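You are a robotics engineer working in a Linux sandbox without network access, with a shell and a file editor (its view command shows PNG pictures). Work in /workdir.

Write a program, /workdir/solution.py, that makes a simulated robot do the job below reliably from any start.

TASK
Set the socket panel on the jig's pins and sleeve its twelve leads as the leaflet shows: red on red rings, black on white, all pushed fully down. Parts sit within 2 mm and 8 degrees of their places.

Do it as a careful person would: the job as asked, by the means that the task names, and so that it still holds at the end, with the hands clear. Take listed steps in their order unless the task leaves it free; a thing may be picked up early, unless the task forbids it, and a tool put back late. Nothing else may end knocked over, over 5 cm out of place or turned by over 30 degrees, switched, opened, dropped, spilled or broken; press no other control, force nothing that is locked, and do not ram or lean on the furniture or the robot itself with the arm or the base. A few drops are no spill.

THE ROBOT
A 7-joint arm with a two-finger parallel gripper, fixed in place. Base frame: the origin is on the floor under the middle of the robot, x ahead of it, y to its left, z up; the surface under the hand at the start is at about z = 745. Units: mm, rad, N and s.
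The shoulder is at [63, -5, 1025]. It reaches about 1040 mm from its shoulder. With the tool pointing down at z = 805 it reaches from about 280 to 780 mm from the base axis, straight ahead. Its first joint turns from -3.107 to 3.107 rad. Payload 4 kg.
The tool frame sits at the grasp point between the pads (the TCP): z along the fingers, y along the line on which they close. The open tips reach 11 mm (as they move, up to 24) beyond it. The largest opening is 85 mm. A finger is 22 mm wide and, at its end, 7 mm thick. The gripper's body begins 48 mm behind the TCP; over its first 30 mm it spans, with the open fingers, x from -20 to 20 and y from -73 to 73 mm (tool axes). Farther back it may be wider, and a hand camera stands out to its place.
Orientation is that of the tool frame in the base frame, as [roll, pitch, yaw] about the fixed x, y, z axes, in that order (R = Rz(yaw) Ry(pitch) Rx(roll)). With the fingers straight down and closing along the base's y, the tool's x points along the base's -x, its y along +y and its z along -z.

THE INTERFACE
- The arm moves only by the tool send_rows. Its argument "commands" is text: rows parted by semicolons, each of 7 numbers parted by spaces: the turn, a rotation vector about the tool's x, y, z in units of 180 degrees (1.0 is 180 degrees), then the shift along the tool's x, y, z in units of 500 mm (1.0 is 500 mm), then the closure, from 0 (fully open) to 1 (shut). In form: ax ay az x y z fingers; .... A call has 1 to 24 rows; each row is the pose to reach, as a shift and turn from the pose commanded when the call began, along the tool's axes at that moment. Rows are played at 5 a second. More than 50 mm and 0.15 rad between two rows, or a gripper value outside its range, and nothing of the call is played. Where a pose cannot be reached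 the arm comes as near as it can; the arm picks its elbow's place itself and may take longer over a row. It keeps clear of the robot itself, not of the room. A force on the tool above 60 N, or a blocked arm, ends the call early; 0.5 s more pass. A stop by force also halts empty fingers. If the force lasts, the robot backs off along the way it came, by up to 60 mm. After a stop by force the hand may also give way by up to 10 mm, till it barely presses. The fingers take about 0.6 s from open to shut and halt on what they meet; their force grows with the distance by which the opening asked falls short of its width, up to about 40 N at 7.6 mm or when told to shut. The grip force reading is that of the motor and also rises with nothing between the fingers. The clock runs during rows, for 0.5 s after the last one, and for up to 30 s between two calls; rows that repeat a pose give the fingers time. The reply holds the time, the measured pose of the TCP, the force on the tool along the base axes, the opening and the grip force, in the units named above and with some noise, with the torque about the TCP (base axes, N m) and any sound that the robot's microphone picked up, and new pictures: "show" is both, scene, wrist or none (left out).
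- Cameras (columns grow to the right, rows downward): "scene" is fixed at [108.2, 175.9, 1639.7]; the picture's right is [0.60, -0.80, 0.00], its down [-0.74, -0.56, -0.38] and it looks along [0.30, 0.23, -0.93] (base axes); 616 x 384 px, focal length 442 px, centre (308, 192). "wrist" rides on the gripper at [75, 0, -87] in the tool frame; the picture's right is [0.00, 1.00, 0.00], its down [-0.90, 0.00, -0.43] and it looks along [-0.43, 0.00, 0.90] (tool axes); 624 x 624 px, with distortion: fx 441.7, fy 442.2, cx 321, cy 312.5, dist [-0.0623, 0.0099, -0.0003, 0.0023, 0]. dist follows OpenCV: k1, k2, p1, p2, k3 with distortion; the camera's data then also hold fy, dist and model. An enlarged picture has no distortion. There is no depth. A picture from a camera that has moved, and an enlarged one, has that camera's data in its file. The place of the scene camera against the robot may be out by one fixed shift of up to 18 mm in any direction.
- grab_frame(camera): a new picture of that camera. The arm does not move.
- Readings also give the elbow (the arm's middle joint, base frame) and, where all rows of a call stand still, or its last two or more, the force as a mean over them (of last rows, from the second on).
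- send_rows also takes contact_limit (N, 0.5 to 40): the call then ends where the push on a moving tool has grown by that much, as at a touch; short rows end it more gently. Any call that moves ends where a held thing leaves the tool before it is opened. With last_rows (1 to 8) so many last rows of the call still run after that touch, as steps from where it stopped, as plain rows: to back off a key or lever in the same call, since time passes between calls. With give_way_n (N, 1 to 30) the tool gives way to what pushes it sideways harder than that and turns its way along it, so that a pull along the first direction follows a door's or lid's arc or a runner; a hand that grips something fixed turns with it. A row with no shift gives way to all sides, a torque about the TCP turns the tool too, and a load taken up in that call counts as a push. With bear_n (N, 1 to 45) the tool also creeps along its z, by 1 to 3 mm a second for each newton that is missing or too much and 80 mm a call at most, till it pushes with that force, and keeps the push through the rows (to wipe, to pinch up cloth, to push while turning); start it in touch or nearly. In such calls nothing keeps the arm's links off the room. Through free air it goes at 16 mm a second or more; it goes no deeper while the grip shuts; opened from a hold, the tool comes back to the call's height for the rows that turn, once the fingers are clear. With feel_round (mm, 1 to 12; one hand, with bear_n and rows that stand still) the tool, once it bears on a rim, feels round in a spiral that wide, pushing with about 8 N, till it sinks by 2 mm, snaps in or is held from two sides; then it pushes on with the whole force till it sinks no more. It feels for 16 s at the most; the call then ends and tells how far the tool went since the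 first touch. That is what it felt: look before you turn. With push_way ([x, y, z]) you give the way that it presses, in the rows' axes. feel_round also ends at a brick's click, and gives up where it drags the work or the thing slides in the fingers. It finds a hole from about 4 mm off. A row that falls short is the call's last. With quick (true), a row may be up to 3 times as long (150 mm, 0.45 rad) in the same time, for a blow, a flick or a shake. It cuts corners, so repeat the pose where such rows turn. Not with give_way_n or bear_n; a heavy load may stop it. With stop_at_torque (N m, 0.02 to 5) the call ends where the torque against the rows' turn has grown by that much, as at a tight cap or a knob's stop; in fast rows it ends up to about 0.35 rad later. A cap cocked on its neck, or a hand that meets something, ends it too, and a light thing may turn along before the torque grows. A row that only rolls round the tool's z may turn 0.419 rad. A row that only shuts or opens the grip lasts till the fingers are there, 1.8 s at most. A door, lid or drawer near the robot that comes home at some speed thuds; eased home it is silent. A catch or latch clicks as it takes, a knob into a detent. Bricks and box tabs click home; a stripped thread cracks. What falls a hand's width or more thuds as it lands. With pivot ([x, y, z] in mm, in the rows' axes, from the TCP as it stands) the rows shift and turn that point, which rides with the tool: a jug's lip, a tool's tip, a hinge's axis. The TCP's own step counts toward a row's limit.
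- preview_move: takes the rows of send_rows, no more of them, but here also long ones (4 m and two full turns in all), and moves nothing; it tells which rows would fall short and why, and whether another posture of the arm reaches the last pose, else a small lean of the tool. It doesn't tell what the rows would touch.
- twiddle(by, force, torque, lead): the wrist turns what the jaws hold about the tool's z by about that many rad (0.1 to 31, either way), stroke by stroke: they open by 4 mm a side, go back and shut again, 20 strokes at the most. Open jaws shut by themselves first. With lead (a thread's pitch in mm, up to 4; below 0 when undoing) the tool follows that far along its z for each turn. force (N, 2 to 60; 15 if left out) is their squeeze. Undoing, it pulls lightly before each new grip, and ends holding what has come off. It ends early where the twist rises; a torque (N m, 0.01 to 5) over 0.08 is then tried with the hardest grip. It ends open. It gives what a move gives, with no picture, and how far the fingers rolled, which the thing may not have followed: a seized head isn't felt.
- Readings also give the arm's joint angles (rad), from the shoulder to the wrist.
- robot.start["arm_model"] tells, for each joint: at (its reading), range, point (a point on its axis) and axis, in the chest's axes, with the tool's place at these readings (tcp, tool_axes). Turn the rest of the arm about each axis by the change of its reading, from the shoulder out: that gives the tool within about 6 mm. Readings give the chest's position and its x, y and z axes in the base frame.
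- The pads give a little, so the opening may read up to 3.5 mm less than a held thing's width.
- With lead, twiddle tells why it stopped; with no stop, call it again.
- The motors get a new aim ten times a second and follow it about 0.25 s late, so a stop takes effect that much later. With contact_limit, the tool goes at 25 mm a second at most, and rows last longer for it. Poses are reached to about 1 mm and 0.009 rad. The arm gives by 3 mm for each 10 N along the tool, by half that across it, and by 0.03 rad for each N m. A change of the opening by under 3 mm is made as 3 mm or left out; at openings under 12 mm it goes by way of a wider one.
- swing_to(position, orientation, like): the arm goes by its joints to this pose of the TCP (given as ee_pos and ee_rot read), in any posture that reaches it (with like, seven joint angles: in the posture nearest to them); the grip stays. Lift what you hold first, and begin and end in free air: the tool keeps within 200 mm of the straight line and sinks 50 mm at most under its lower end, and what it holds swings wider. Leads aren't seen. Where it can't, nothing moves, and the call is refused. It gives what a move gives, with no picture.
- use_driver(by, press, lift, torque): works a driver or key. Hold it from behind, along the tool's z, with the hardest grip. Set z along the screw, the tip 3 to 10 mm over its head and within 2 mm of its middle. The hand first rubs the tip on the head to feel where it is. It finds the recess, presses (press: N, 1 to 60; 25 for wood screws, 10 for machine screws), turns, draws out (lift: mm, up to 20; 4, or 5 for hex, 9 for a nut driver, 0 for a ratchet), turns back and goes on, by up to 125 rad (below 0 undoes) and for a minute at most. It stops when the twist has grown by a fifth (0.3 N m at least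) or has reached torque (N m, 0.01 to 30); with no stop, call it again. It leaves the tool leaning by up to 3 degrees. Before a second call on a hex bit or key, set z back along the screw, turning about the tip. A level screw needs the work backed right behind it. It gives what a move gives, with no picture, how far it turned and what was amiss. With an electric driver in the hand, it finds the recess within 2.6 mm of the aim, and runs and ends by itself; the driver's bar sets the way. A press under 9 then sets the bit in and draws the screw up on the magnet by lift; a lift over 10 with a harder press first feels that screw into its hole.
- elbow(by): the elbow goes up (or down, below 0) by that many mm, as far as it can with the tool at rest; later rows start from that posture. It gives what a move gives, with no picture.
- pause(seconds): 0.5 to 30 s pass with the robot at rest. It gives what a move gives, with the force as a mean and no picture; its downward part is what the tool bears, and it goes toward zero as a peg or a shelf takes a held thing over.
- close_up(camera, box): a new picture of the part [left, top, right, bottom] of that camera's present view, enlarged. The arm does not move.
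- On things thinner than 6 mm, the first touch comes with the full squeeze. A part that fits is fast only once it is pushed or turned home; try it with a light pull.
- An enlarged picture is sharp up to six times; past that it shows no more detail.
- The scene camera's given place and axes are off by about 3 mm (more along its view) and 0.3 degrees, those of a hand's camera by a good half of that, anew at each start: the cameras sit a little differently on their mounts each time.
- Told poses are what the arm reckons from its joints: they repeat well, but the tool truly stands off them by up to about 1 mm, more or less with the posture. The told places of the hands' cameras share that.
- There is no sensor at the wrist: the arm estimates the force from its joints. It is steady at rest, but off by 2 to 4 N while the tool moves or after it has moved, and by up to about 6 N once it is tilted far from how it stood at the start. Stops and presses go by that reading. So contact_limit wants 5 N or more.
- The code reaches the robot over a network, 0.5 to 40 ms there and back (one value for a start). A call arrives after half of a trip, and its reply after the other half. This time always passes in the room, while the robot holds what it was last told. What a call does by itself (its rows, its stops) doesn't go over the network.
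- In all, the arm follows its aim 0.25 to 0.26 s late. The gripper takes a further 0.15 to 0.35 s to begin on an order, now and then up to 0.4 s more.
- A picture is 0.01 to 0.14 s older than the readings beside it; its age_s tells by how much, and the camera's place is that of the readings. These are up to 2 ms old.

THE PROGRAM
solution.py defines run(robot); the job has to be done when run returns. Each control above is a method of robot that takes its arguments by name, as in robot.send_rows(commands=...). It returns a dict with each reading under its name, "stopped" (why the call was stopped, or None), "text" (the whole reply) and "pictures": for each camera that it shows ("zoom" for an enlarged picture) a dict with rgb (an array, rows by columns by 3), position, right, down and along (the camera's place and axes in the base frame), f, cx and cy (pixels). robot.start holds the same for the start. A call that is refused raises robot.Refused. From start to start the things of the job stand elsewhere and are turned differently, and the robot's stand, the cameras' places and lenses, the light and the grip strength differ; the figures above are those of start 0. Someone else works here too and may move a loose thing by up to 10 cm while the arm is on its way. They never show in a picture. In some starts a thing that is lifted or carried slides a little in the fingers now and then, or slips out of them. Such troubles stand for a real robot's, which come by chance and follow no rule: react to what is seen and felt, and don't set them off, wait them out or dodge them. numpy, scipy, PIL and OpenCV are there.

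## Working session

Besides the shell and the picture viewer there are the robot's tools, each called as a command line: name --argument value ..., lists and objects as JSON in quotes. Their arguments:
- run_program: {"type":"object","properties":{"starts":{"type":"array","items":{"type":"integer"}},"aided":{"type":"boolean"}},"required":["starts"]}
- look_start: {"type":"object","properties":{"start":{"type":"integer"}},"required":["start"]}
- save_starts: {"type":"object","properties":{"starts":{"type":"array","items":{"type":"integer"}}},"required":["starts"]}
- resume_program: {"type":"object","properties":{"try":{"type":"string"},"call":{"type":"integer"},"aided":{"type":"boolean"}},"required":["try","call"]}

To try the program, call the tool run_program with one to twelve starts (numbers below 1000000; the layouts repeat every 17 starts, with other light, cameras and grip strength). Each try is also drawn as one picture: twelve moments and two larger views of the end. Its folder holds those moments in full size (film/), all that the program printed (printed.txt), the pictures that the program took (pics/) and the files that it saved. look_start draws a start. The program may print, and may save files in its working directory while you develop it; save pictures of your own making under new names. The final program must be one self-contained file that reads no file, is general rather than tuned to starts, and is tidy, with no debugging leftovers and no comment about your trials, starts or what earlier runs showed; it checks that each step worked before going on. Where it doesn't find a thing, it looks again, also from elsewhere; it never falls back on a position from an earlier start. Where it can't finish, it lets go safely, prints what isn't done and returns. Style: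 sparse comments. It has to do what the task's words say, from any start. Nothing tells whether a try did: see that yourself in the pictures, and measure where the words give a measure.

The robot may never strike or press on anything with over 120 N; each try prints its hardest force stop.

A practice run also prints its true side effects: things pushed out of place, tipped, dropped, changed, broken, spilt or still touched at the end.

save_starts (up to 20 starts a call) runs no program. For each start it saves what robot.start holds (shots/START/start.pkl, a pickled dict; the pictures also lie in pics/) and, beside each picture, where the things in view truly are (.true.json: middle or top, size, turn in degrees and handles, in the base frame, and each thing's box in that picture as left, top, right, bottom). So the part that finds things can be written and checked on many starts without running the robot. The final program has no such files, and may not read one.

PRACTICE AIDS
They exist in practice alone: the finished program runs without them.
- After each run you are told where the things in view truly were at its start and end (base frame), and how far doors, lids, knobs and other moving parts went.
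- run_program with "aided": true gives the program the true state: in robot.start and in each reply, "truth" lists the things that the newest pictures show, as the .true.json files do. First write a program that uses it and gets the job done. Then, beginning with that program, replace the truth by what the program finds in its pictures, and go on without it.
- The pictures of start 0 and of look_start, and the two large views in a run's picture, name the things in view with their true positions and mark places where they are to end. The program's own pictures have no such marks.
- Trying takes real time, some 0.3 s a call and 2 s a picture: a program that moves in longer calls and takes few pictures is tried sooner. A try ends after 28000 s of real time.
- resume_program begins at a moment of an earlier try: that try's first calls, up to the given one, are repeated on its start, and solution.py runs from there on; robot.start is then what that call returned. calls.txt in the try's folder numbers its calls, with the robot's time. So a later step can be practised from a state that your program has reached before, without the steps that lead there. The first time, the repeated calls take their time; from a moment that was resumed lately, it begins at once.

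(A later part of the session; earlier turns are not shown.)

```bash
cd /workdir && cat src/g_plan.py
```

```text
# ---------------------------------------------------------------- planning

PICK_TILT, MOUNT_TILT, PICK_LEAD = rad(-30), rad(60), 6.5
HOVER = 60.0
TIP = np.array([0, 0, fingertip(0)])
HELD = TIP + [11 - 7.3, 0, 0]
MOUTH = HELD + SLEEVE_LENGTH / 2 * np.array([-np.cos(PICK_TILT), 0, -np.sin(PICK_TILT)])
PRESS_POINT = TIP + [12.3, 0, 0]
TIGHT, SNUG, ROOMY = 0.6, 1.2, 3.5


class Grasp:
    """A way to take a thing: the hand's turn and tilt, and where its lowest point goes beside the thing's middle."""

    def __init__(self, turn, tilt, ahead, aside, width, spare, depth, worth=0.0):
        self.turn, self.tilt, self.ahead, self.aside, self.depth, self.worth = turn, tilt, ahead, aside, depth, worth
        self.width, self.opening, self.margin = round(width), round(width + spare, 1), spare / 2 - abs(aside)
        self.ready = (tilt, ahead, width) == (PICK_TILT, PICK_LEAD, 2 * SLEEVE_RADIUS)

    def hand(self, place):
        heading = place[3] + self.turn
        point = place[:3] + self.ahead * direction(heading) + self.aside * direction(heading + np.pi / 2)
        low = [-11 * np.sign(self.tilt), 0, fingertip(self.width)]
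        return hand_at(point - [0, 0, self.depth], low, heading, self.tilt)


def sleeve_grasps():
    """Across the sleeve, by its ends, or askew; only the first kind holds it ready for a lead."""
    ways = [(0, PICK_TILT, PICK_LEAD, 2.0)]
    ways += [(0, rad(tilt), ahead, 0) for tilt, ahead in ((0, 0), (0, 7), (0, -7), (0, 12), (0, -12), (30, -2), (-30, 2))]
    ways += [(90, rad(tilt), ahead, 0) for tilt, ahead in ((0, 0), (0, 4), (0, -4), (25, -2), (-25, 2), (40, -1), (0, 7), (0, -7))]
    ways += [(0, 0, ahead, -0.3) for ahead in (16, -16)] + [(90, 0, ahead, -0.6) for ahead in (9, -9)]
    ways += [(turn, 0, ahead, -0.6) for turn in (15, -15, 78, -78, 30, -30, 66, -66, 45, -45, 55, -55) for ahead in (0, 4.5, -4.5)]
    ways += [(turn, rad(tilt), ahead, -0.8) for tilt, ahead in ((25, -2), (-25, 2), (40, -0.5), (52, 1))
             for turn in (0, 90, 15, -15, 78, -78, 66, -66, 30, -30)]
    for (turn, tilt, ahead, worth), (spare, aside), flip in itertools.product(
            ways, ((9, 0), (5.5, 0), (5.5, 1.3), (5.5, -1.3), (5.5, 2), (5.5, -2)), (0, np.pi)):
        width = SLEEVE_LENGTH * abs(np.sin(rad(turn))) + 2 * SLEEVE_RADIUS * np.cos(rad(turn))
        yield Grasp(rad(turn) + flip, tilt, ahead, aside, width, spare, SLEEVE_RADIUS - 0.5, worth)


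def upright_grasps():
    for ahead, turn, spare in itertools.product((0, 6, -6), range(0, 360, 15), (9, 5.5)):
        yield Grasp(rad(turn), 0, ahead, 0, 2 * SLEEVE_RADIUS, spare, SLEEVE_LENGTH / 2 - 0.5)


def panel_grasps():
    for tilt, ahead, depth, spare, turn in itertools.product(
            (0, rad(15), rad(-15)), (0, 13, -13, 26, -26, 39, -39, 52, -52), (5.5, 3.5), (14, 6), (0, np.pi)):
        yield Grasp(turn, tilt, ahead - 11 * np.sign(tilt), 0, PANEL_SIZE[1], spare, depth + 8 * abs(tilt))


def hand_gap(world, columns, place, opening, load=()):
    """How much room the hand has, apart from the fingertips."""
    points = tool_point(place, np.vstack([hand_points(opening), *load]))
    return min(gap(columns, points), points[:, 2].min() - TABLE, world.tall_gap(points) - 8)


def usable(arm, world, columns, place, opening, lift=HOVER):
    return (hand_gap(world, columns, place, opening) > 4 and world.tall_gap(tool_point(place, finger_points(opening, opening, 6))) > 2
            and min(arm.posture(place)[1], arm.posture(place + UP * lift)[1]) > 0.1)


def plan_grasp(arm, world, thing, place, grasps, failed=()):
    """The first of the grasps with room to spare, else the one with the most."""
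    def rank(grasp):
        if grasp.margin < TIGHT:
            return -np.inf
        repeats = sum((grasp.turn, grasp.tilt, grasp.ahead) == (other.turn, other.tilt, other.ahead) for other in failed)
        return min(grasp.margin, 2 * SNUG) + min(grasp.worth, 4 * (grasp.margin - SNUG)) - 1.5 * repeats
    columns = world.columns(without=thing)
    best, best_rank, fits = None, -np.inf, {}
    for grasp in grasps:
        way = grasp.turn, grasp.tilt, grasp.ahead
        if rank(grasp) > best_rank and fits.get(way, True):
            hand = grasp.hand(place)
            higher = columns[columns[:, 5] > place[2] - grasp.depth]
            grasp.margin = min(grasp.margin, gap(higher, tool_point(hand, finger_points(grasp.opening, grasp.width)), 5))
            if rank(grasp) > best_rank:
                fits[way] = usable(arm, world, columns, hand, grasp.opening)
                if fits[way]:
                    best, best_rank = grasp, rank(grasp)
    return best


def plan_spot(arm, world, grasp, near):
    """A free place on the table to lay a held sleeve, from which it can be taken ready for a lead."""
    columns = world.columns()
    spots = Grid(world.jig, 400, 20).points(TABLE + SLEEVE_RADIUS).reshape(-1, 3)
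    home = to_world(world.jig, [0, -90, 0])
    for spot in sorted(spots, key=lambda spot: apart(spot, near) + 2 * apart(spot, home)):
        if world.on_table(spot, 60) and gap(columns, spot[None], 50) > 36 and world.tall_gap(spot[None]) > 50:
            for turn in (0, 0.8, -0.8, 1.6, -1.6, 2.4, -2.4, 3.1):
                place = np.r_[spot, near[3] + turn, 0]
                ready = [other for other in sleeve_grasps() if other.ready and other.margin > ROOMY]
                if usable(arm, world, columns, grasp.hand(place), grasp.opening) and plan_grasp(arm, world, None, place, ready):
                    return place
    raise Trouble('there is no free place to lay a sleeve')


def plan_roll(arm, world, sleeve):
    """Where shut fingertips bear on a wedged sleeve, and the shift of theirs that rolls it out the farthest."""
    columns = world.columns(without=sleeve)
    place, tip = sleeve.place, np.array([0, 0, fingertip(0)])
    top = place[:3] + [0, 0, SLEEVE_RADIUS]
    walls, higher = columns[columns[:, 5] > place[2]], columns[columns[:, 5] > top[2] + 0.5]
    options = []
    for way in (direction(place[3] + np.pi / 2), direction(place[3] - np.pi / 2)):
        openness = []
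        for distance in range(16):
            points = centre_line(place, 3) + distance * way
            gaps = [gap(walls, point[None]) for point in points]
            if world.floor(points[1], -3) != world.floor(place) or (distance and min(gaps) < min(least, 4) - 0.3):
                break
            least = min(gaps) if not distance else least
            openness.append(np.mean(gaps))
        for turn, ahead, aside in itertools.product(np.arange(12) * np.pi / 6, np.arange(-9, 9.1, 1.5), (0, 3, -3, 6, -6)):
            hand = hand_at(top + ahead * way + aside * direction(place[3]), tip, place[3] + turn, 0)
            under = top - np.arange(-1, 17)[:, None, None] * way + [[2], [-2]] * direction(place[3])
            covered = (np.abs(to_local(hand, under)[..., :2]) < (11, 7)).all(axis=(1, 2))
            distance = min(np.argmin(np.r_[covered, False]) - 2, len(openness) - 1)
            if distance > 0:
                options.append((openness[distance] - openness[0] - 0.1 * abs(aside), hand, np.r_[2 * distance * way, 0, 0]))
    for gain, hand, shift in sorted(options, key=lambda option: -option[0]):
        if (gain > 0.3 and all(gap(higher, tool_point(hand + k * shift - UP * 0.3, finger_points(0, 0)), 5) > 0.9 for k in (0, 0.5, 1))
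                and usable(arm, world, columns, hand, 0) and usable(arm, world, columns, hand + shift, 0)):
            return hand, shift
    return None


def routes(arm, world, goal, load):
    """Ways to a place that keep the hand and its load clear, the lowest and shortest first.

    The hand turns far only while it is upright, since the wrist may else flip over.
    """
    def room(place):
        return hand_gap(world, columns, place, arm.opening, [finger_points(arm.opening, arm.opening, 6), *load])
    columns, start, goal = world.columns(), arm.aim, arm.unwrapped(goal)
    least = min(12, room(start) - 1, room(goal) - 1)
    azimuth = min((arm.azimuth(start) + arm.azimuth(goal)) / 2, MAST_AZIMUTH - 0.5)
    upright = abs(goal[3] - start[3]) > 0.5 and np.abs([start[4], goal[4]]).max() > 0.1
    for rise, radius in sorted(itertools.product((0, 30, 70, 130, 220), (0, 560, 440)), key=lambda way: way[0] + 80 * bool(way[1])):
        z = min(start[2], goal[2]) + rise
        first, last = (np.r_[place[:2], max(z, place[2]), place[3:]] for place in (start, goal)) if rise else (start, goal)
        if radius:
            middle = [np.r_[arm.shoulder[:2] + radius * direction(azimuth)[:2], max(z, TABLE + 110)]] * 2
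        else:
            middle = [first[:3] + share * (last - first)[:3] for share in (0.25, 0.75)]
        turning = [np.r_[middle[0], start[3], 0], np.r_[middle[1], goal[3], 0]] if upright or radius else []
        stops = [start, first, *turning, last, goal]
        path = [place for a, b in zip(stops, stops[1:]) if np.abs(b - a).max() > 1e-6 for place in line(a, b)] or [goal]
        if all(room(place) > least and arm.posture(place)[1] > 0 for place in path[:-1]):
            yield path


def free_depth(columns, hand):
    """How far the hand can bring a sleeve down a lead before the fingers come near another."""
    return next((depth for depth in (8, 7, 6, 5, 4) if gap(columns, tool_point(hand - UP * depth, finger_points(12, 7))) > 0.9), 0)


def plan_mount(arm, world, lead):
    """A place from which the held sleeve and the lead are both seen, headed so that the sleeve can go on deep."""
    columns, tip = world.columns(), lead + [0, 0, LEAD_HEIGHT]
    options = []
    for heading in world.panel[3] + rad(np.arange(0, 360, 7.5)):
        aside = direction(heading + np.pi / 2)
        shift = 13 * aside * np.sign(aside @ (world.panel[:3] - lead)) - 45 * direction(heading) + [0, 0, 12]
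        hand, waiting = (hand_at(point, MOUTH, heading, MOUNT_TILT) for point in (tip, tip + shift))
        room = min(arm.posture(hand)[1], arm.posture(waiting)[1], 0.5)
        depth = free_depth(columns, hand) if room > 0.1 else 0
        if depth:
            options.append((room + 0.04 * depth - 0.01 * abs(arm.unwrapped(hand)[3] - arm.aim[3]), hand - UP * depth, waiting))
    for _, hand, waiting in sorted(options, key=lambda option: -option[0]):
        if usable(arm, world, columns, hand, 12, 20) and usable(arm, world, columns, waiting, 12, 20):
            return waiting
    raise Trouble('the arm cannot reach a lead')
```

```bash
cd /workdir && head -c 29000 src/h_job.py
```

```text
# ---------------------------------------------------------------- the job

SEARCH_SPOTS = ((-45, 0), (45, 0), (0, -140), (-180, -80), (180, -80), (-180, 70), (180, 70), (0, 90),
                (-340, -100), (340, -100), (-340, 80), (340, 80), (-150, -230), (150, -230))


class Job:
    def __init__(self, robot):
        self.robot, self.arm, self.world = robot, Arm(robot), World()
        self.seated, self.colours, self.pressed, self.held = False, None, set(), None

    # ------------------------------------------------------------ moving and looking

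    def go(self, goal, load=()):
        arm = self.arm
        arm.mend_aim()
        for _ in range(3):
            for path in itertools.islice(routes(arm, self.world, goal, load), 5):
                if arm.can_follow(path):
                    return arm.play(path + path[-1:] * 2)
            arm.unfold() if arm.folded() else arm.raise_elbow()
        raise Trouble('there is no way for the arm')

    def look_down(self, point, height, leans=(0, 0.25, 0.5)):
        """A picture of a point from about so high above it."""
        arm, world = self.arm, self.world
        columns = world.columns()
        for lean, higher, heading in itertools.product(leans, (0, 50), arm.azimuth(point) + np.array([0, 0.7, -0.7, 1.4, -1.4])):
            eye = point[:3] + (height + higher) * ([0, 0, 1] - np.tan(lean) * direction(arm.azimuth(point)))
            goal = hand_at(eye, arm.lens.centre, heading, rad(25) + lean)
            if hand_gap(world, columns, goal, OPEN) > 12 and arm.posture(goal)[1] > 0.15:
                self.go(goal)
                arm.grip(OPEN)
                return arm.look()
        raise Trouble('the arm cannot look there')

    def find_bench(self):
        arm = self.arm
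        scene = View(self.robot.start['pictures']['scene'])
        ahead = arm.azimuth(scene.at_height(scene.centre + scene.axes[2], TABLE))
        for radius, turn in itertools.product((500, 400), (0, 0.45, -0.45, -0.9, -1.35)):
            azimuth = min(ahead + turn, MAST_AZIMUTH - 0.4)
            if arm.folded():
                arm.unfold()
            arm.move(np.r_[arm.shoulder[:2] + radius * direction(azimuth)[:2], HIGH, azimuth, rad(20)])
            arm.raise_elbow()
            self.world.jig = find_jig([arm.look()])
            if self.world.jig is not None:
                return
        raise Trouble('the jig was not found')

    def survey(self, shift=(0, 0)):
        """Looks over the whole work place from high up."""
        arm, world = self.arm, self.world
        side = np.sign(to_local(world.jig, arm.position)[0]) or 1
        views = []
        for x in (260 * side, 0, -260 * side):
            point = to_world(world.jig, [x + shift[0], shift[1] - 70, 0])
            goal = np.r_[point[:2], TABLE + 335, arm.azimuth(point), rad(20)]
            arm.move(goal) if world.grid is None else self.go(goal)
            arm.grip(OPEN)
            views.append(arm.look())
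        self.refit_jig(views, 5)
        if world.grid is None:
            world.leaflet, world.plates = find_leaflet(views), find_plates(views, world.jig)
        if not self.seated:
            world.panel = find_panel(views, world.jig, 450, TABLE + PANEL_HEIGHT + 4)
            if world.panel is not None and world.panel[2] < TABLE + PANEL_HEIGHT + 6:
                world.panel[2] = TABLE + PANEL_HEIGHT
        if world.grid is None:
            world.map_clutter(views)
        world.sleeves = find_sleeves(views, world)

    def refit_jig(self, views, reach):
        place, share = fit(views, JIG_OUTLINE, 'white', np.r_[self.world.jig[:2], JIG_TOP, self.world.jig[3], 0],
                           [reach, reach, 0, 0.03, 0], (reach, 2, 1, 0.6))
        in_sight = np.mean([view.sees(to_world(place, JIG_OUTLINE[:, 0])).mean() for view in views])
        if not self.seated and share > 0.6 and in_sight > 0.3:
            self.world.jig = place
            return True
        return False

    def inspect(self, point):
        """Takes a close look from above and renews what is known round a point."""
        world = self.world
        view = self.look_down(np.r_[point[:2], TABLE], 230)
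        self.refit_jig([view], 4)
        for i, (place, size, count) in enumerate(world.plates):
            if view.sees(to_world(place, corners(size))).sum() >= 3:
                place, share = fit([view], rectangle(size), 'white', place, [3, 3, 0, 0.02, 0], (4, 2, 1))
                if share > 0.6:
                    world.plates[i] = place, size, count
        old = world.sleeves
        world.sleeves = [sleeve for sleeve in old if apart(sleeve.place, point) > 110 or not view.sees(centre_line(sleeve.place)).all()]
        for sleeve in world.sleeves:
            sleeve.inspected = False
        for sleeve in find_sleeves([view], world):
            if all(apart(sleeve.place, other.place) > 6 for other in world.sleeves):
                sleeve.inspected = apart(sleeve.place, point) < 70
                for other in old:
                    if apart(other.place, sleeve.place) < 5:
                        sleeve.failed, sleeve.tries = other.failed, other.tries
                world.sleeves.append(sleeve)

    # ------------------------------------------------------------ loose sleeves

    def sight(self, sleeve):
        """Measures a sleeve from where the hand is; returns whether it is still as it was thought to lie."""
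        view = self.arm.zoom(sleeve.place[:3], 55)
        place, _ = fit([view], sleeve_outline, sleeve.colour, sleeve.place, [4, 4, 0, 0.2, 0], (6, 3.5, 2))
        place, share = fit([view], sleeve_outline, sleeve.colour, place, [1, 1, 0, 0.1, 0], (1.5, 0.8, 0.5))
        if share < 0.45 or not shows_sleeve([view], place, sleeve.colour):
            return None
        return place

    def take_sleeve(self, sleeve, grasp):
        arm, world = self.arm, self.world
        self.go(grasp.hand(sleeve.place) + UP * HOVER)
        arm.grip(grasp.opening)
        place = self.sight(sleeve)
        if place is None or apart(place, sleeve.place) > (3 if sleeve.inspected else 6):
            sleeve.failed.append(grasp)
            self.inspect(sleeve.place)
            return False
        reach = fingertip(grasp.width) - fingertip(grasp.opening)
        height, touched = arm.lower(grasp.hand(place), TIP, (24, 16), (8, 3, -7))
        if not touched or height + reach > 1.5:
            sleeve.failed.append(grasp)
            arm.rise(HOVER - height)
            self.inspect(sleeve.place)
            return False
        arm.rise(0.6 + reach)
        arm.grip(0)
        held = 5 < arm.width < 23
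        if held:
            arm.rise(HOVER)
            held = 5 < arm.width < 23
        else:
            arm.grip(grasp.opening)
            arm.rise(HOVER)
        if held:
            world.sleeves.remove(sleeve)
            self.held = sleeve, grasp
        else:
            sleeve.failed.append(grasp)
            self.inspect(sleeve.place)
        return held

    def lay_down(self):
        arm, world = self.arm, self.world
        sleeve, grasp = self.held
        if sleeve.upright:
            grasp = Grasp(0, rad(45), 0, 0, 2 * SLEEVE_RADIUS, 9, SLEEVE_RADIUS - 0.5)
        elif arm.width < 9 and abs(np.sin(grasp.turn)) > 0.1:
            grasp = Grasp(0, grasp.tilt, grasp.ahead, 0, 2 * SLEEVE_RADIUS, 9, grasp.depth)
        place = plan_spot(arm, world, grasp, sleeve.place)
        self.go(grasp.hand(place) + UP * 40)
        arm.lower(grasp.hand(place), TIP, (7,), (-7,))
        arm.rise(0.5)
        self.let_go(round(arm.width) + 9)
        world.sleeves.append(Sleeve(sleeve.colour, place))
        arm.rise(HOVER)

    def let_go(self, opening):
        self.held = None
        self.arm.grip(opening)

    def roll_out(self, sleeve, hand, shift):
        arm = self.arm
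        self.go(hand + UP * HOVER)
        arm.grip(0)
        place = self.sight(sleeve)
        if place is not None and apart(place, sleeve.place) < 3:
            hand[:2] += place[:2] - sleeve.place[:2]
            height, touched = arm.lower(hand, TIP, (17, 10), (4, -7))
            if touched and abs(height) < 2.5:
                arm.rise(-2)
                arm.move(arm.aim + shift, 1.5)
            arm.rise(HOVER, 6)
        self.inspect(sleeve.place + shift / 2)

    def choose(self, sleeves, keep):
        """The sleeve that is best to take next, and the grasp for it if there is one."""
        plans = []
        for sleeve in sorted(sleeves, key=lambda sleeve: sleeve.tries):
            grasps = upright_grasps() if sleeve.upright else sleeve_grasps()
            grasp = plan_grasp(self.arm, self.world, sleeve, sleeve.place, grasps, sleeve.failed)
            worth = -1 if grasp is None else min(grasp.margin, ROOMY) + 3 * (keep and grasp.ready)
            plans.append((worth - sleeve.tries, sleeve, grasp))
            if plans[-1][0] >= ROOMY + 3 * keep:
                break
        return max(plans, key=lambda plan: plan[0])[1:]

    def handle(self, sleeves, keep):
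        """One step towards having one of the sleeves in the hand; returns whether it is there and ready."""
        arm, world = self.arm, self.world
        sleeve, grasp = self.choose(sleeves, keep)
        sleeve.tries += 1
        if (grasp is None or grasp.margin < ROOMY) and not sleeve.inspected:
            self.inspect(sleeve.place)
            same = [other for other in world.sleeves if other.colour == sleeve.colour and apart(other.place, sleeve.place) < 8]
            if not same:
                return False
            sleeve, grasp = self.choose(same, keep)
        roll = (grasp is None or grasp.margin < SNUG) and not sleeve.upright and plan_roll(arm, world, sleeve)
        if roll:
            self.roll_out(sleeve, *roll)
        elif grasp is None:
            sleeve.inspected = False
        elif self.take_sleeve(sleeve, grasp):
            if keep and grasp.ready and arm.width < 9:
                return True
            self.lay_down()
        return False

    def fetch(self, colour):
        for _ in range(30):
            sleeves = [sleeve for sleeve in self.world.sleeves if sleeve.colour == colour]
            if not sleeves:
                self.search(colour)
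            elif self.handle(sleeves, True):
                return
        raise Trouble(f'no {colour} sleeve could be taken')

    def search(self, colour):
        """Looks again for a sleeve: from high up, then from close by, spot after spot."""
        world = self.world
        self.survey()
        spots = list(to_world(world.jig, [[x, y, 0] for x, y in SEARCH_SPOTS]))
        for _ in range(3 * len(spots)):
            seen = [sleeve for sleeve in world.sleeves if sleeve.colour == colour]
            if any(sleeve.inspected for sleeve in seen):
                return
            if seen:
                self.inspect(seen[0].place)
            elif spots:
                with contextlib.suppress(Trouble):
                    self.inspect(spots.pop(0))
        raise Trouble(f'no {colour} sleeve was found')

    def clear_jig(self):
        world, checked = self.world, False
        for _ in range(40):
            left = [sleeve for sleeve in world.sleeves if sleeve.place[2] > JIG_BASE and
                    (np.abs(to_local(world.jig, sleeve.place[:3])[:2]) < np.divide(JIG_SIZE, 2) + 4).all()]
            if left:
                self.handle(left, False)
            elif checked:
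                return
            else:
                self.inspect(world.jig)
            checked = not left
        raise Trouble('the jig could not be cleared')

    # ------------------------------------------------------------ the panel

    def sight_panel(self, guess):
        view = self.arm.look()
        place, _ = fit([view], RINGS_OUTLINE, 'ring', guess, [5, 5, 4, 0.06, 0.06], (6, 3.5, 2))
        place, share = fit([view], RINGS_OUTLINE, 'ring', place, [1, 1, 1.5, 0.02, 0.03], (1.5, 0.8, 0.5))
        if share < 0.55 or turned_to_dark([view], place, 'black', 1) is not place:
            return None
        return place

    def seat_panel(self):
        arm, world = self.arm, self.world
        failed = []
        for _ in range(8):
            if world.panel is None:
                raise Trouble('the panel was not found')
            self.clear_jig()
            seat = np.r_[world.jig[:2], JIG_TOP + BOARD, world.jig[3], 0]
            columns = world.columns()
            grasps = [grasp for grasp in panel_grasps() if usable(arm, world, columns, grasp.hand(seat), grasp.opening)]
            grasp = plan_grasp(arm, world, world.panel, world.panel, grasps, failed)
            if grasp is None:
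                near = [sleeve for sleeve in world.sleeves if apart(sleeve.place, world.panel) < 90]
                if not near:
                    break
                self.handle(near, False)
                continue
            self.go(grasp.hand(seat) + UP * 35)
            arm.grip(OPEN)
            pins, share = fit([arm.look()], JIG_OUTLINE, 'white', world.jig, [3, 3, 3, 0.02, 0], (4, 2, 1, 0.6))
            if share > 0.3:
                seat = pins + UP * BOARD
            if not self.take_panel(grasp):
                failed.append(grasp)
            elif self.set_panel(grasp, seat):
                return
        raise Trouble('the panel could not be seated')

    def take_panel(self, grasp):
        arm, world = self.arm, self.world
        self.go(grasp.hand(world.panel) + UP * HOVER)
        arm.grip(grasp.opening)
        place = self.sight_panel(world.panel)
        if place is None:
            self.survey()
            return False
        if place[2] < TABLE + PANEL_HEIGHT + 2.5:
            place[2] = TABLE + PANEL_HEIGHT
        world.panel = place
        _, touched = arm.lower(grasp.hand(place), TIP, (30, 16), (0,))
        if not touched:
            arm.grip(0)
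            if 44 < arm.width < 53:
                self.held, world.panel = (place, grasp), None
                arm.rise(HOVER, 10)
                return True
            arm.grip(grasp.opening)
        arm.rise(HOVER)
        self.inspect(place)
        return False

    def set_panel(self, grasp, seat):
        """Lowers the panel onto the pins, lets go, and returns whether it is then seen to sit on them."""
        arm, world = self.arm, self.world
        def held_at(place):
            return (place[:3] - arm.position) @ arm.axes
        nominal = grasp.hand(seat)
        outline = corners(PANEL_SIZE, z=-PANEL_HEIGHT)
        load = (to_world(seat, np.linspace(outline, np.roll(outline, 1, axis=0), 12).reshape(-1, 3)) - nominal[:3]) @ tool_axes(nominal)
        self.go(nominal + UP * 24, [load])
        place = seat + UP * 24
        for nudge in ((0, 0), (0, 0), (1.2, 0), (-1.2, 0), (0, 1.2), (0, -1.2)):
            place = self.sight_panel(place)
            if place is None:
                raise Trouble('the panel is not seen in the hand')
            point, turn = held_at(place), wrap(arm.place[3] - place[3])
            goal = hand_at(to_world(seat, [*nudge, 0]), point, seat[3] + turn, arm.place[4] - place[4] * np.cos(turn))
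            height, touched = arm.lower(goal, point, (20, 14, 10.5), (-6,))
            if touched and 1.5 < height < 7.5:
                arm.feel(arm.aim - UP * (height + 8), 1.0, 12)
            place = self.sight_panel(np.r_[arm.where(point), seat[3:]])
            if place is not None and sits_on(place, seat):
                break
            arm.rise(24 - height, 6)
            place = seat + UP * 24
        else:
            raise Trouble('the panel does not go onto the pins')
        self.let_go(grasp.opening)
        arm.rise(35, 8)
        world.panel = self.sight_panel(seat)
        if world.panel is None:
            raise Trouble('the panel is not seen on the jig')
        self.seated = sits_on(world.panel, seat)
        return self.seated

    def put_back(self):
        place, grasp = self.held
        self.go(grasp.hand(place) + UP * HOVER)
        self.arm.lower(grasp.hand(place), TIP, (20,), (-7,))
        self.let_go(grasp.opening)
        self.arm.rise(HOVER)

    def read_rings(self):
        """Glare pales a red ring, so each counts by its reddest look from several sides."""
        world = self.world
        rings = circle(np.zeros(3), RING - 1.7, 16)[:, 0]
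        redness = np.full(len(LEADS), -1.0)
        for count, (x, y) in enumerate(((70, -30), (-70, -30), (0, -110), (0, 30), (140, 0), (-140, 0))):
            view = self.look_down(to_world(world.panel, [x, y, 0]), 200)
            place, share = fit([view], RINGS_OUTLINE, 'ring', world.panel, [3, 3, 0, 0.02, 0], (4, 2, 1))
            for i, lead in enumerate(to_world(place, LEADS)):
                if share > 0.5 and view.sees(lead + rings).all():
                    redness[i] = max(redness[i], np.median(view.sample('red', lead + rings)))
            if count and redness.min() > -1 and (redness > 0.17).sum() == SLEEVES['red']:
                return ['red' if value > 0.17 else 'black' for value in redness]
        raise Trouble('the colours of the rings could not be read')

    # ------------------------------------------------------------ sleeving

    def refit_panel(self, view):
        world = self.world
        bare = copy.copy(view)
        bare.free = view.free.copy()
        for lead in world.leads()[list(world.sleeved)]:
            bare.hide(lead + np.arange(2, RESTING, 2)[:, None] * [0, 0, 1], SLEEVE_RADIUS + 1)
        place, _ = fit([bare], RINGS_OUTLINE, 'ring', world.panel * [1, 1, 1, 1, 0], [3, 3, 0, 0.003, 0], (4.5, 2.5))
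        place, share = fit([bare], RINGS_OUTLINE, 'ring', place, [1, 1, 1, 0.005, 0], (1.5, 0.8, 0.5))
        if share < 0.4:
            raise Trouble('the rings are not seen where they were')
        world.panel = place

    def sight_lead(self, index):
        """Measures a lead's foot anew by the rings round it, and tells whether it wears its sleeve."""
        view = self.arm.zoom(self.world.leads()[index], 90)
        self.refit_panel(view)
        lead = self.world.leads()[index]
        return lead, stands_at(view, lead, self.colours[index])

    def check_leads(self):
        """Renews which leads wear their sleeves, by a slanting look that tells a sleeve from its ring."""
        world = self.world
        view = self.look_down(world.panel, 170, (0.5, 0.6, 0.4))
        self.refit_panel(view)
        for index, lead in enumerate(world.leads()):
            if view.sees(lead + np.array([[0, 0, 0], [0, 0, RESTING]])).all():
                worn = stands_at(view, lead, self.colours[index])
                world.sleeved = world.sleeved | {index} if worn else world.sleeved - {index}
        self.pressed &= world.sleeved

    def sight_held(self, colour):
        """The lower end of the held sleeve in the tool's axes and the hand's tilt that sets it upright."""
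        arm = self.arm
        view = arm.zoom(arm.where(HELD), 30)
        guess = np.r_[arm.where(HELD), arm.place[3], arm.place[4] - PICK_TILT]
        place, share = fit([view], sleeve_outline, colour, guess, [0.4, 0.4, 1.5, 0, 0.1], (3, 1.5, 0.8, 0.4))
        mouth = (to_world(place, [-SLEEVE_LENGTH / 2, 0, 0]) - arm.position) @ arm.axes
        tilt = arm.place[4] + np.pi / 2 - place[4]
        if share < 0.4 or abs(tilt - MOUNT_TILT) > 0.2 or np.linalg.norm(mouth - MOUTH) > 4.5:
            return None
        return mouth, tilt

    def has_entered(self, lead, colour):
        held = self.sight_held(colour)
        if held is None:
            return False
        mouth = self.arm.where(held[0])
        return apart(mouth, lead) < 2.2 and mouth[2] < lead[2] + LEAD_HEIGHT - 2

    def mount(self, index, colour):
        """Slips the held sleeve over a lead, or lays it down again where that does not work."""
        arm, world = self.arm, self.world
        waiting = plan_mount(arm, world, world.leads()[index])
        heading = waiting[3]
        for nudge in (0, 1.3, -1.3, 2.5, -2.5):
            self.go(waiting)
            held = self.sight_held(colour)
            if held is None:
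                break
            (mouth, tilt), (lead, worn) = held, self.sight_lead(index)
            if worn:
                world.sleeved.add(index)
                break
            goal = hand_at(lead + nudge * direction(heading) + [0, 0, LEAD_HEIGHT], mouth, heading, tilt)
            depth = free_depth(world.columns(), goal)
            if not depth:
                break
            height, touched = arm.lower(goal, mouth, (12, 7, 3), (-depth,))
            if height < -3 and (not touched or self.has_entered(lead, colour)):
                self.let_go(12)
                world.sleeved.add(index)
                arm.rise(12 - height, 6)
                arm.move(arm.aim + np.r_[-25 * direction(heading), 0, 0])
                if not self.sight_lead(index)[1]:
                    raise Trouble(f'a {colour} sleeve missed its lead')
                return
            arm.rise(12 - height, 5)
        self.lay_down()

    def press(self, index):
        """Pushes a sleeve home with the edge of the shut fingertips on its rim, beside the lead."""
        arm, world = self.arm, self.world
        columns, top = world.columns(), np.array([0, 0, RESTING])
        hands = [hand_at(world.leads()[index] + top, PRESS_POINT, world.panel[3] + rad(turn), 0) for turn in (45, 135, -45, -135)]
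        hands = [hand for hand in hands if usable(arm, world, columns, hand, 0, 20)]
        if not hands:
            raise Trouble('the arm cannot reach a sleeve to press it')
        hand = min(hands, key=lambda hand: abs(arm.unwrapped(hand)[3] - arm.aim[3]))
        self.go(hand + UP * 15)
        arm.grip(0)
        (lead, worn), nudge = self.sight_lead(index), 0.0
        if not worn:
            raise Trouble('a sleeve is gone from its lead')
        for _ in range(6):
            goal = hand_at(lead + top + nudge * direction(hand[3]), PRESS_POINT, hand[3], 0)
            height, touched = arm.lower(goal, PRESS_POINT, (9, 5), (-9,))
            home = touched and -2.8 < height < 1.3 and self.push(lead[2] + RESTING)
            arm.move(goal + UP * 15, 8)
            if home:
                self.pressed.add(index)
                return
            nudge += -0.7 if touched and height > 0.8 else 0.6
        raise Trouble('a sleeve does not go home')

    def push(self, rim):
        """Bears down from a touch, harder and harder; returns whether the sleeve snapped home or was home already."""
        arm = self.arm
        while arm.reply['force'][2] < 50 and arm.position[2] - arm.aim[2] < 32:
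            arm.play(line(arm.aim, arm.aim - UP * (3 if arm.reply['force'][2] > 35 else 6), 1.5))
            if 'snap' in arm.reply['text']:
                return True
            if arm.where(PRESS_POINT)[2] < rim - 4:
                return False
        return arm.where(PRESS_POINT)[2] < rim - 1.2

    # ------------------------------------------------------------ all of it

    def work(self):
        world = self.world
        if world.jig is None:
            self.find_bench()
        if self.colours:
            self.check_leads()
        self.survey()
        if not self.seated:
            self.seat_panel()
        self.colours = self.colours or self.read_rings()
        self.sleeve_all()
        self.check_leads()
        if len(self.pressed) < len(LEADS):
            raise Trouble('a sleeve is not seen on its lead')

    def sleeve_all(self):
        world = self.world
        for colour in SLEEVES:
            leads = [i for i in range(len(LEADS)) if self.colours[i] == colour]
            for index in leads:
                for _ in range(4):
                    if index not in world.sleeved:
                        self.fetch(colour)
                        self.mount(index, colour)
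                if index not in world.sleeved:
                    raise Trouble(f'a {colour} sleeve could not be put on')
            for index in leads:
                if index not in self.pressed:
                    self.press(index)

    def stand_clear(self):
        """Lifts the hand and puts down what it holds."""
        arm = self.arm
        if self.held and (arm.width < 4 or 'left the tool' in str(arm.reply['stopped'])):
            self.let_go(self.held[1].opening)
        arm.rise(max(0, TABLE + 110 - arm.aim[2]))
        if self.held:
            self.lay_down() if isinstance(self.held[0], Sleeve) else self.put_back()

    def report(self):
        if not self.seated:
            print('Not done: the panel is not on the pins.')
        if len(self.pressed) < len(LEADS):
            print(f'Not done: {len(LEADS) - len(self.world.sleeved)} leads are bare and '
                  f'{len(self.world.sleeved - self.pressed)} sleeves are not pushed home.')


def run(robot):
    job = Job(robot)
    for _ in range(16):
        try:
            job.stand_clear()
            job.work()
            break
        except (Trouble, robot.Refused) as trouble:
            print(f'Trouble: {trouble}.')
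    try:
        job.stand_clear()
    except (Trouble, robot.Refused) as trouble:
        print(f'Trouble: {trouble}.')
    job.report()
```

```bash
cd /workdir && cat exp/dbg.py && cat dev.py && cat t22.py t23.py t15.py && cat tr.sh odd.sh res.py; ls /tmp/fp_*
```

```text
# ======== dev only
import pickle, time as _time, traceback
np.set_printoptions(precision=2, suppress=True, linewidth=200)
import builtins
_TR=open('trace.txt','w',buffering=1) if __name__!='__main__' else None
def print(*a,**k):
    if _TR is None: return builtins.print(*a,**k)
    builtins.print(*a,file=_TR)
    if a and isinstance(a[0],str) and a[0].startswith(('Trouble','Not done','RES')): builtins.print(str(a[0])[:90],*a[1:])
_N=[0]; _ARM=[None]; SAVE=True; _T0=_time.time()
def _fmt(v):
    if isinstance(v,np.ndarray): return str(np.round(v,2).tolist()) if v.size<8 else f'arr{v.shape}'
    if isinstance(v,(float,np.floating)): return f'{v:.2f}'
    if isinstance(v,Sleeve): return f'{v.colour}{"^"*int(v.upright)}{np.round(v.place[:4],1).tolist()}'
    if isinstance(v,Grasp): return f'G(turn{np.degrees(v.turn):.0f} t{np.degrees(v.tilt):.0f} a{v.ahead} s{v.aside} o{v.opening} m{v.margin:.1f})'
    if isinstance(v,(tuple,list)): return '('+','.join(map(_fmt,v))+')' if len(v)<7 else f'list{len(v)}'
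    if isinstance(v,(View,World,Arm)): return type(v).__name__
    return str(v)
_D=[0]
def _trace(cls,name,pre=True):
    f=getattr(cls,name)
    def g(self,*a,**k):
        arm=self if isinstance(self,Arm) else self.arm; _ARM[0]=arm
        if pre: print(' '*_D[0]+f"[{arm.reply.get('time',0):.0f}s #{_CALLS[0]}] {name}",*map(_fmt,a))
        if isinstance(self,Job) and (_D[0]==0 or name in('take_panel','set_panel')): _dump(self)
        _D[0]+=1
        try: r=f(self,*a,**k)
        finally: _D[0]-=1
        if not pre: print(' '*_D[0]+f'{name} ->',_fmt(r),'w',arm.width,'F',arm.reply.get('force'))
        elif name=='check_leads': print(' '*_D[0]+'  check_leads ->',sorted(self.world.sleeved),sorted(self.pressed))
        elif r is not None and not isinstance(r,View): print(' '*_D[0]+f'  {name} ->',_fmt(r),'w',arm.width)
        return r
    setattr(cls,name,g)
for _n in ('survey','inspect','take_sleeve','lay_down','roll_out','sight','take_panel','set_panel','mount','press','recover','read_rings','search','sight_held','has_entered','check_leads','push','stand_clear'):
    if hasattr(Job,_n): _trace(Job,_n)
_lower=Arm.lower
def _l(self,goal,point,*a):
    r=_lower(self,goal,point,*a); e=self.where(point)-tool_point(goal,point)
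    print(' '*_D[0]+f'lower -> h {r[0]:.2f} {r[1]} off {e@direction(goal[3]):.2f} {e@direction(goal[3]+np.pi/2):.2f} w {self.width}'); return r
Arm.lower=_l
_CALLS=[0]
_go=Job.go
DROP=dict(p=0,lo=0.4,n=0,rng=np.random.default_rng(0),panel=0)
def _g(self,goal,load=()):
    sleeve=self.held and isinstance(self.held[0],Sleeve)
    if (sleeve and goal[4]>0.9 and DROP['n']>0 and DROP['rng'].random()<DROP['p']) or (len(load) and DROP['panel']>0):
        DROP['n' if sleeve else 'panel']-=1
        path=next(p for p in routes(self.arm,self.world,goal,load) if self.arm.can_follow(p)); k=min(len(path),int(len(path)*DROP['rng'].uniform(DROP['lo'],1.1))); arm=self.arm
        arm.play(path[:k]); print('RES drop at',to_local(self.world.jig,arm.position).round(),k,len(path)); arm.opening=self.held[1].opening+4; arm.play([arm.aim]*3); self.held=None
        raise Trouble('test drop')
    _go(self,goal,load); q=self.arm.posture(goal)[0]
    if JOINTS or q is None or np.abs(q-self.arm.joints).max()>1.0: print(' '*_D[0]+'  q',_fmt(self.arm.joints),'planned',_fmt(q))
Job.go=_g; JOINTS=False
class _Rb:
    def __init__(s,r): s.r=r
    def __getattr__(s,n):
        v=getattr(s.r,n)
        if n in('start','Refused'): return v
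        def g(**k):
            _CALLS[0]+=1; r=v(**k)
            if r.get('stopped') and 'contact_limit' not in k: print('   STOP',n,r['stopped'])
            if n=='preview_move' and r.get('would fall short'): print('   PREVIEW',r['would fall short'].split('(row')[-1][:110],_ARM[0].joints if _ARM[0] else '')
            if 'heard' in r['text']: print('   HEARD',[l for l in r['text'].split('\n') if 'heard' in l],r.get('heard'))
            return r
        return g
_fit=fit
def fit(views,outline,name,guess,spread,reaches):
    p,s=_fit(views,outline,name,guess,spread,reaches)
    if SAVE and len(views)==1 and reaches[-1]<1 and _D[0]>=0:
        v=views[0]; e=outline(to_local(p,v.centre)) if callable(outline) else outline
        im=np.ascontiguousarray(np.clip(v.rgb[:,:,::-1]*1.3,0,255).astype(np.uint8)); P=to_world(p,e[:,0])
        for u,ok in zip(v.project(P),v.sees(P)):
            if np.abs(u).max()<3000: cv2.circle(im,(int(u[0]*16),int(u[1]*16)),20,(0,255,255) if ok else (255,90,0),-1,cv2.LINE_AA,4)
        _N[0]+=1; cv2.putText(im,f'{_N[0]} {name} {s:.2f}',(4,22),0,.7,(255,255,255),2); cv2.imwrite(f'fit{_N[0]:03d}.jpg',im)
        print(' '*_D[0]+f'  fit{_N[0]} {name} {s:.2f}',_fmt(p),'moved',_fmt(p-guess))
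    return p,s

def _plain(o): return {k:v for k,v in o.__dict__.items() if k not in('robot','arm','world','reply','lens','sleeves','grid','failed','to_edge','to_clutter')}
def _dump(job):
    w=job.world; L=job.arm.lens
    J=_plain(job); h=J.pop('held'); J['held']=None
    H=h and (_plain(h[0]) if isinstance(h[0],Sleeve) else h[0],_plain(h[1]))
    d=dict(job=J,held=H,arm=_plain(job.arm),world=_plain(w),sleeves=[_plain(s) for s in w.sleeves],lens={k:getattr(L,k) for k in('centre','axes','focal','middle','dist','size')},calls=_CALLS[0])
    if w.grid is not None: d['grid']=(dict(w.grid.__dict__),np.clip(w.to_edge,0,120).astype(np.int8),np.clip(w.to_clutter,-120,120).astype(np.int8))
    import zlib; open(f'state{_CALLS[0]:04d}.bin','wb').write(zlib.compress(pickle.dumps(d)))
def _restore(robot,blob):
    import zlib; d=pickle.loads(zlib.decompress(blob)); N=lambda c:c.__new__(c)
    job=N(Job); job.__dict__.update(d['job']); job.robot=robot; job.arm=a=N(Arm); a.__dict__.update(d['arm']); a.robot=robot; a.reply={}
    a.lens=N(View); a.lens.__dict__.update(d['lens']); job.world=w=World(); w.__dict__.update(d['world']); _CALLS[0]=d['calls']
    for x in d['sleeves']: s=Sleeve(0,x['place']); s.__dict__.update(x); w.sleeves.append(s)
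    if d.get('held'):
        a0,g0=d['held']; g=N(Grasp); g.__dict__.update(g0)
        if isinstance(a0,dict): s=Sleeve(0,a0['place']); s.__dict__.update(a0); a0=s
        job.held=a0,g
    if 'grid' in d: w.grid=N(Grid); w.grid.__dict__.update(d['grid'][0]); w.to_edge,w.to_clutter=(x.astype(float) for x in d['grid'][1:])
    return job

_run=run
def run(robot): _run(_Rb(robot))
import sys,glob,json,pickle,os,time
import numpy as np, cv2
from geo import load
from mont import mont
def build(parts=None):
    return ''.join(open(f).read() for f in sorted(glob.glob('/workdir/src/*.py')))
def pics(run,kind='wrist'): return [load(f[:-4]) for f in sorted(glob.glob(f'{run}/pics/*_{kind}.png'))]
def show(a,lo,hi): return cv2.cvtColor((np.clip((a-lo)/(hi-lo),0,1)*255).astype(np.uint8),cv2.COLOR_GRAY2BGR)
def bgr(v): return np.ascontiguousarray(v.rgb[:,:,::-1].astype(np.uint8))
def data():
    out={}
    for f in glob.glob('/workdir/runs/019_*/log.pkl')+glob.glob('/workdir/runs/022_*/log.pkl')+glob.glob('/workdir/runs/025_*/log.pkl'):
        out[int(f.split('start')[1].split('/')[0])%17]=f
    return dict(sorted(out.items()))
def views(G,D,tag):
    out=[]; level=G['View'](D['log'][0]['pic']).level
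    for e in D['log']:
        if e['tag']==tag:
            a=G['Arm'].__new__(G['Arm']); a.axes=e['axes']; a.position=e['position']; a.width=e['width']; a.level=level; a.lens=G['View'](e['pic']).seen_from(a.position,a.axes); a.lens.centre=a.lens.centre+D['shift']
            out.append(a.view(e['pic']))
    return out
def world(G,k):
    w=G['World'](); d=pickle.load(open(f'/tmp/world{k}.pkl','rb')); w.__dict__.update(d); w.sleeves=[G['Sleeve'](*s) for s in d['sleeves']]; w.grid=G['Grid'](w.jig,700,5); return w
def state(G,run,call):
    G['SAVE']=False
    return G['_restore'](None,open(glob.glob(f'/workdir/runs/{run}*')[0]+f'/state{call:04d}.bin','rb').read())
def shots(d):
    """call number -> picture path (without suffix)"""
    calls=[l.split() for l in open(d+'/calls.txt')]; out={}
    for kind,name in(('zoom','close_up'),('wrist','grab_frame')):
        fs=sorted((f for f in glob.glob(f'{d}/pics/*_{kind}.png') if '/000_' not in f),key=lambda f:int(f.split('/')[-1].split('_')[0]))
        out.update(zip([int(c[0]) for c in calls if c[3]==name],[f[:-4] for f in fs]))
    return dict(sorted(out.items()))
from dev import *
exec(build()+open('exp/dbg.py').read()); P=builtins.print
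d='runs/041_start208'; job=state(globals(),'041_start208',168); w=job.world; out=[]
for p,fs in ((np.r_[to_world(w.jig,[40,-120,0])[:2],755],sorted(glob.glob(d+'/pics/*_wrist.png'))[-8:]),(np.array([461,199,755.]),[f+'.png' for c,f in shots('runs/037_start208').items() if c in(219,222,236,239,257)])):
  for f in fs:
    v=View(load(f[:-4]),job.arm.level); u=v.project(p)
    if v.scale(p)>0 and 40<u.min() and u.max()<584:
        sp=[(col,round(s,2),shows_sleeve([v],g,col),round(settle_sleeve([v],w,col,g)[1],2)) for col,g,s in spot_upright(v,p,40,765) if apart(g,p)<15]
        P(f[-13:-10],f'{np.degrees(np.arccos(unit(v.centre-p)[2])):.0f}',sp,[_fmt(s) for s in find_sleeves([v],w) if apart(s.place,p)<20])
# false uprights over stored wrist pictures
from dev import *
exec(build()+open('exp/dbg.py').read()); P=builtins.print
for run in sys.argv[1:]:
    d=glob.glob(f'runs/{run}*')[0]; sts=sorted(int(f[-8:-4]) for f in glob.glob(d+'/state*.bin')); n=0; out=[]
    for c,f in list(shots(d).items())[:26]:
        if 'wrist' not in f: continue
        nx=[s for s in sts if s>=c]
        if not nx: continue
        job=state(globals(),run,nx[0]); w=job.world
        if w.grid is None: continue
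        q=load(f); v=View(q,job.arm.level)
        if v.axes[2][2]>-0.9 or v.centre[2]<950: continue
        v.free[380:]=0; v.free[330:,:215]=0; v.free[330:,430:]=0
        n+=1
        for s in find_sleeves([v],w):
            if s.upright:
                u=v.project(s.place[:3]); im=cv2.resize(cv2.getRectSubPix(bgr(v),(50,50),(float(u[0]),float(u[1]))),None,fx=3,fy=3,interpolation=cv2.INTER_CUBIC)
                cv2.imwrite(f'/tmp/fp_{run}_{c}_{len(out)}.png',im); out.append((c,s.colour,to_local(w.jig,s.place[:3]).round().tolist()))
    P(run,n,out)
from dev import *
import re
exec(build()+open('exp/dbg.py').read())
rows=[]
for run in ['034_start16','035_start0','035_start1','035_start2','035_start3','035_start43','035_start25']:
    d=f'runs/{run}'
    if not os.path.exists(d+'/trace.txt'): continue
    ev=[(int(m[1]),m[2],int(m[3])) for m in re.finditer(r'^\[\d+s #(\d+)\] (mount|press) (\d+)',open(d+'/trace.txt').read(),re.M)]
    sts=sorted(int(f[-8:-4]) for f in glob.glob(d+'/state*.bin'))
    zs=[(c,f+'.png') for c,f in shots(d).items() if 'zoom' in f]
    for call,kind,idx in ev:
        if run.endswith('25') and call>460: break
        SAVE=False; job=_restore(None,open(f'{d}/state{call:04d}.bin','rb').read()); w=job.world
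        nxt=min([s for s in sts if s>call]+[9999])
        mine=[f for c,f in zs if call<c<=nxt]
        use=[(mine[1],False),(mine[-1],True)] if kind=='mount' else [(mine[0],True)]
        for f,has in use:
            v=View(load(f[:-4]),job.arm.level)
            p,s=fit([v],RINGS_OUTLINE,'ring',w.panel*[1,1,1,1,0],[3,3,0,0.003,0],(4.5,2.5,1))
            lead=to_world(p,LEADS)[idx]
            out=[]
            for pts in (np.concatenate([circle(lead+[0,0,h],2.3,12)[:,0] for h in (16,19)]),circle(lead+[0,0,20.5],2.5,16)[:,0]):
                out+=[np.median(v.sample(n,pts)) for n in ('red','green','brown','black','dark')]
            ang=np.degrees(np.arccos(unit(v.centre-lead)[2]))
            rows.append((run,call,kind,idx,job.colours[idx],has,s,ang,*out))
pickle.dump(rows,open('/tmp/t15.pkl','wb'))
for col in('red','black'):
  for kind,has in(('mount',False),('mount',True),('press',True)):
    a=np.array([r[6:] for r in rows if r[4]==col and r[2]==kind and r[5]==has]); builtins.print(col,kind,has,len(a)); builtins.print('  min',a.min(0)); builtins.print('  max',a.max(0))
#!/bin/bash
# brief trace of a run dir
grep -v "fit[0-9]\|sight \|sight ->\|HEARD\|push\|sight_held\|take_sleeve -> True\|  q \[" $(ls -d runs/$1* | head -1)/trace.txt | cut -c1-${2:-130}
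#!/bin/bash
# only the unusual lines of a trace
for r in "$@"; do echo "== $r"; ./tr.sh $r 140 | awk '
/lower ->/ { if (prev ~ /take_sleeve/ && $5=="True" && $4<0.9 && $4>-1.2) next; if (prev ~ /mount/ && $4<-4) next; if (prev ~ /press/ && $4<0.8 && $4>-0.8 && n==0) {n++; next}; if (prev ~ /lay_down/ && $5=="True") next; if (!shown) print prev; shown=1; print; next }
{ prev=$0; n=0; shown=0 }
/take_sleeve .*t-30 a6.5 s0 o16.0/ {next}
/mount |press |lay_down|read_rings/ {next}
{ print; shown=1 }'; done
"""python res.py RUN CALL 'code using job'  -> solution.py for resume_program"""
import sys,glob,base64
from dev import build
run=glob.glob(f'runs/{sys.argv[1]}*')[0]; blob=open(f'{run}/state{int(sys.argv[2]):04d}.bin','rb').read()
code=sys.argv[3] if len(sys.argv)>3 else 'job.work()'
open('solution.py','w').write(build()+open('exp/dbg.py').read()+f"\ndef run(robot):\n    import base64; job=_restore(_Rb(robot),base64.b64decode({base64.b64encode(blob)!r})); arm,world=job.arm,job.world\n"+''.join('    '+l+'\n' for l in code.split('\n')))
print(run)
/tmp/fp_035_start1_49_0.png
/tmp/fp_035_start43_9_0.png
/tmp/fp_035_start43_9_1.png
/tmp/fp_037_start211_29_0.png
/tmp/fp_037_start215_95_0.png
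```

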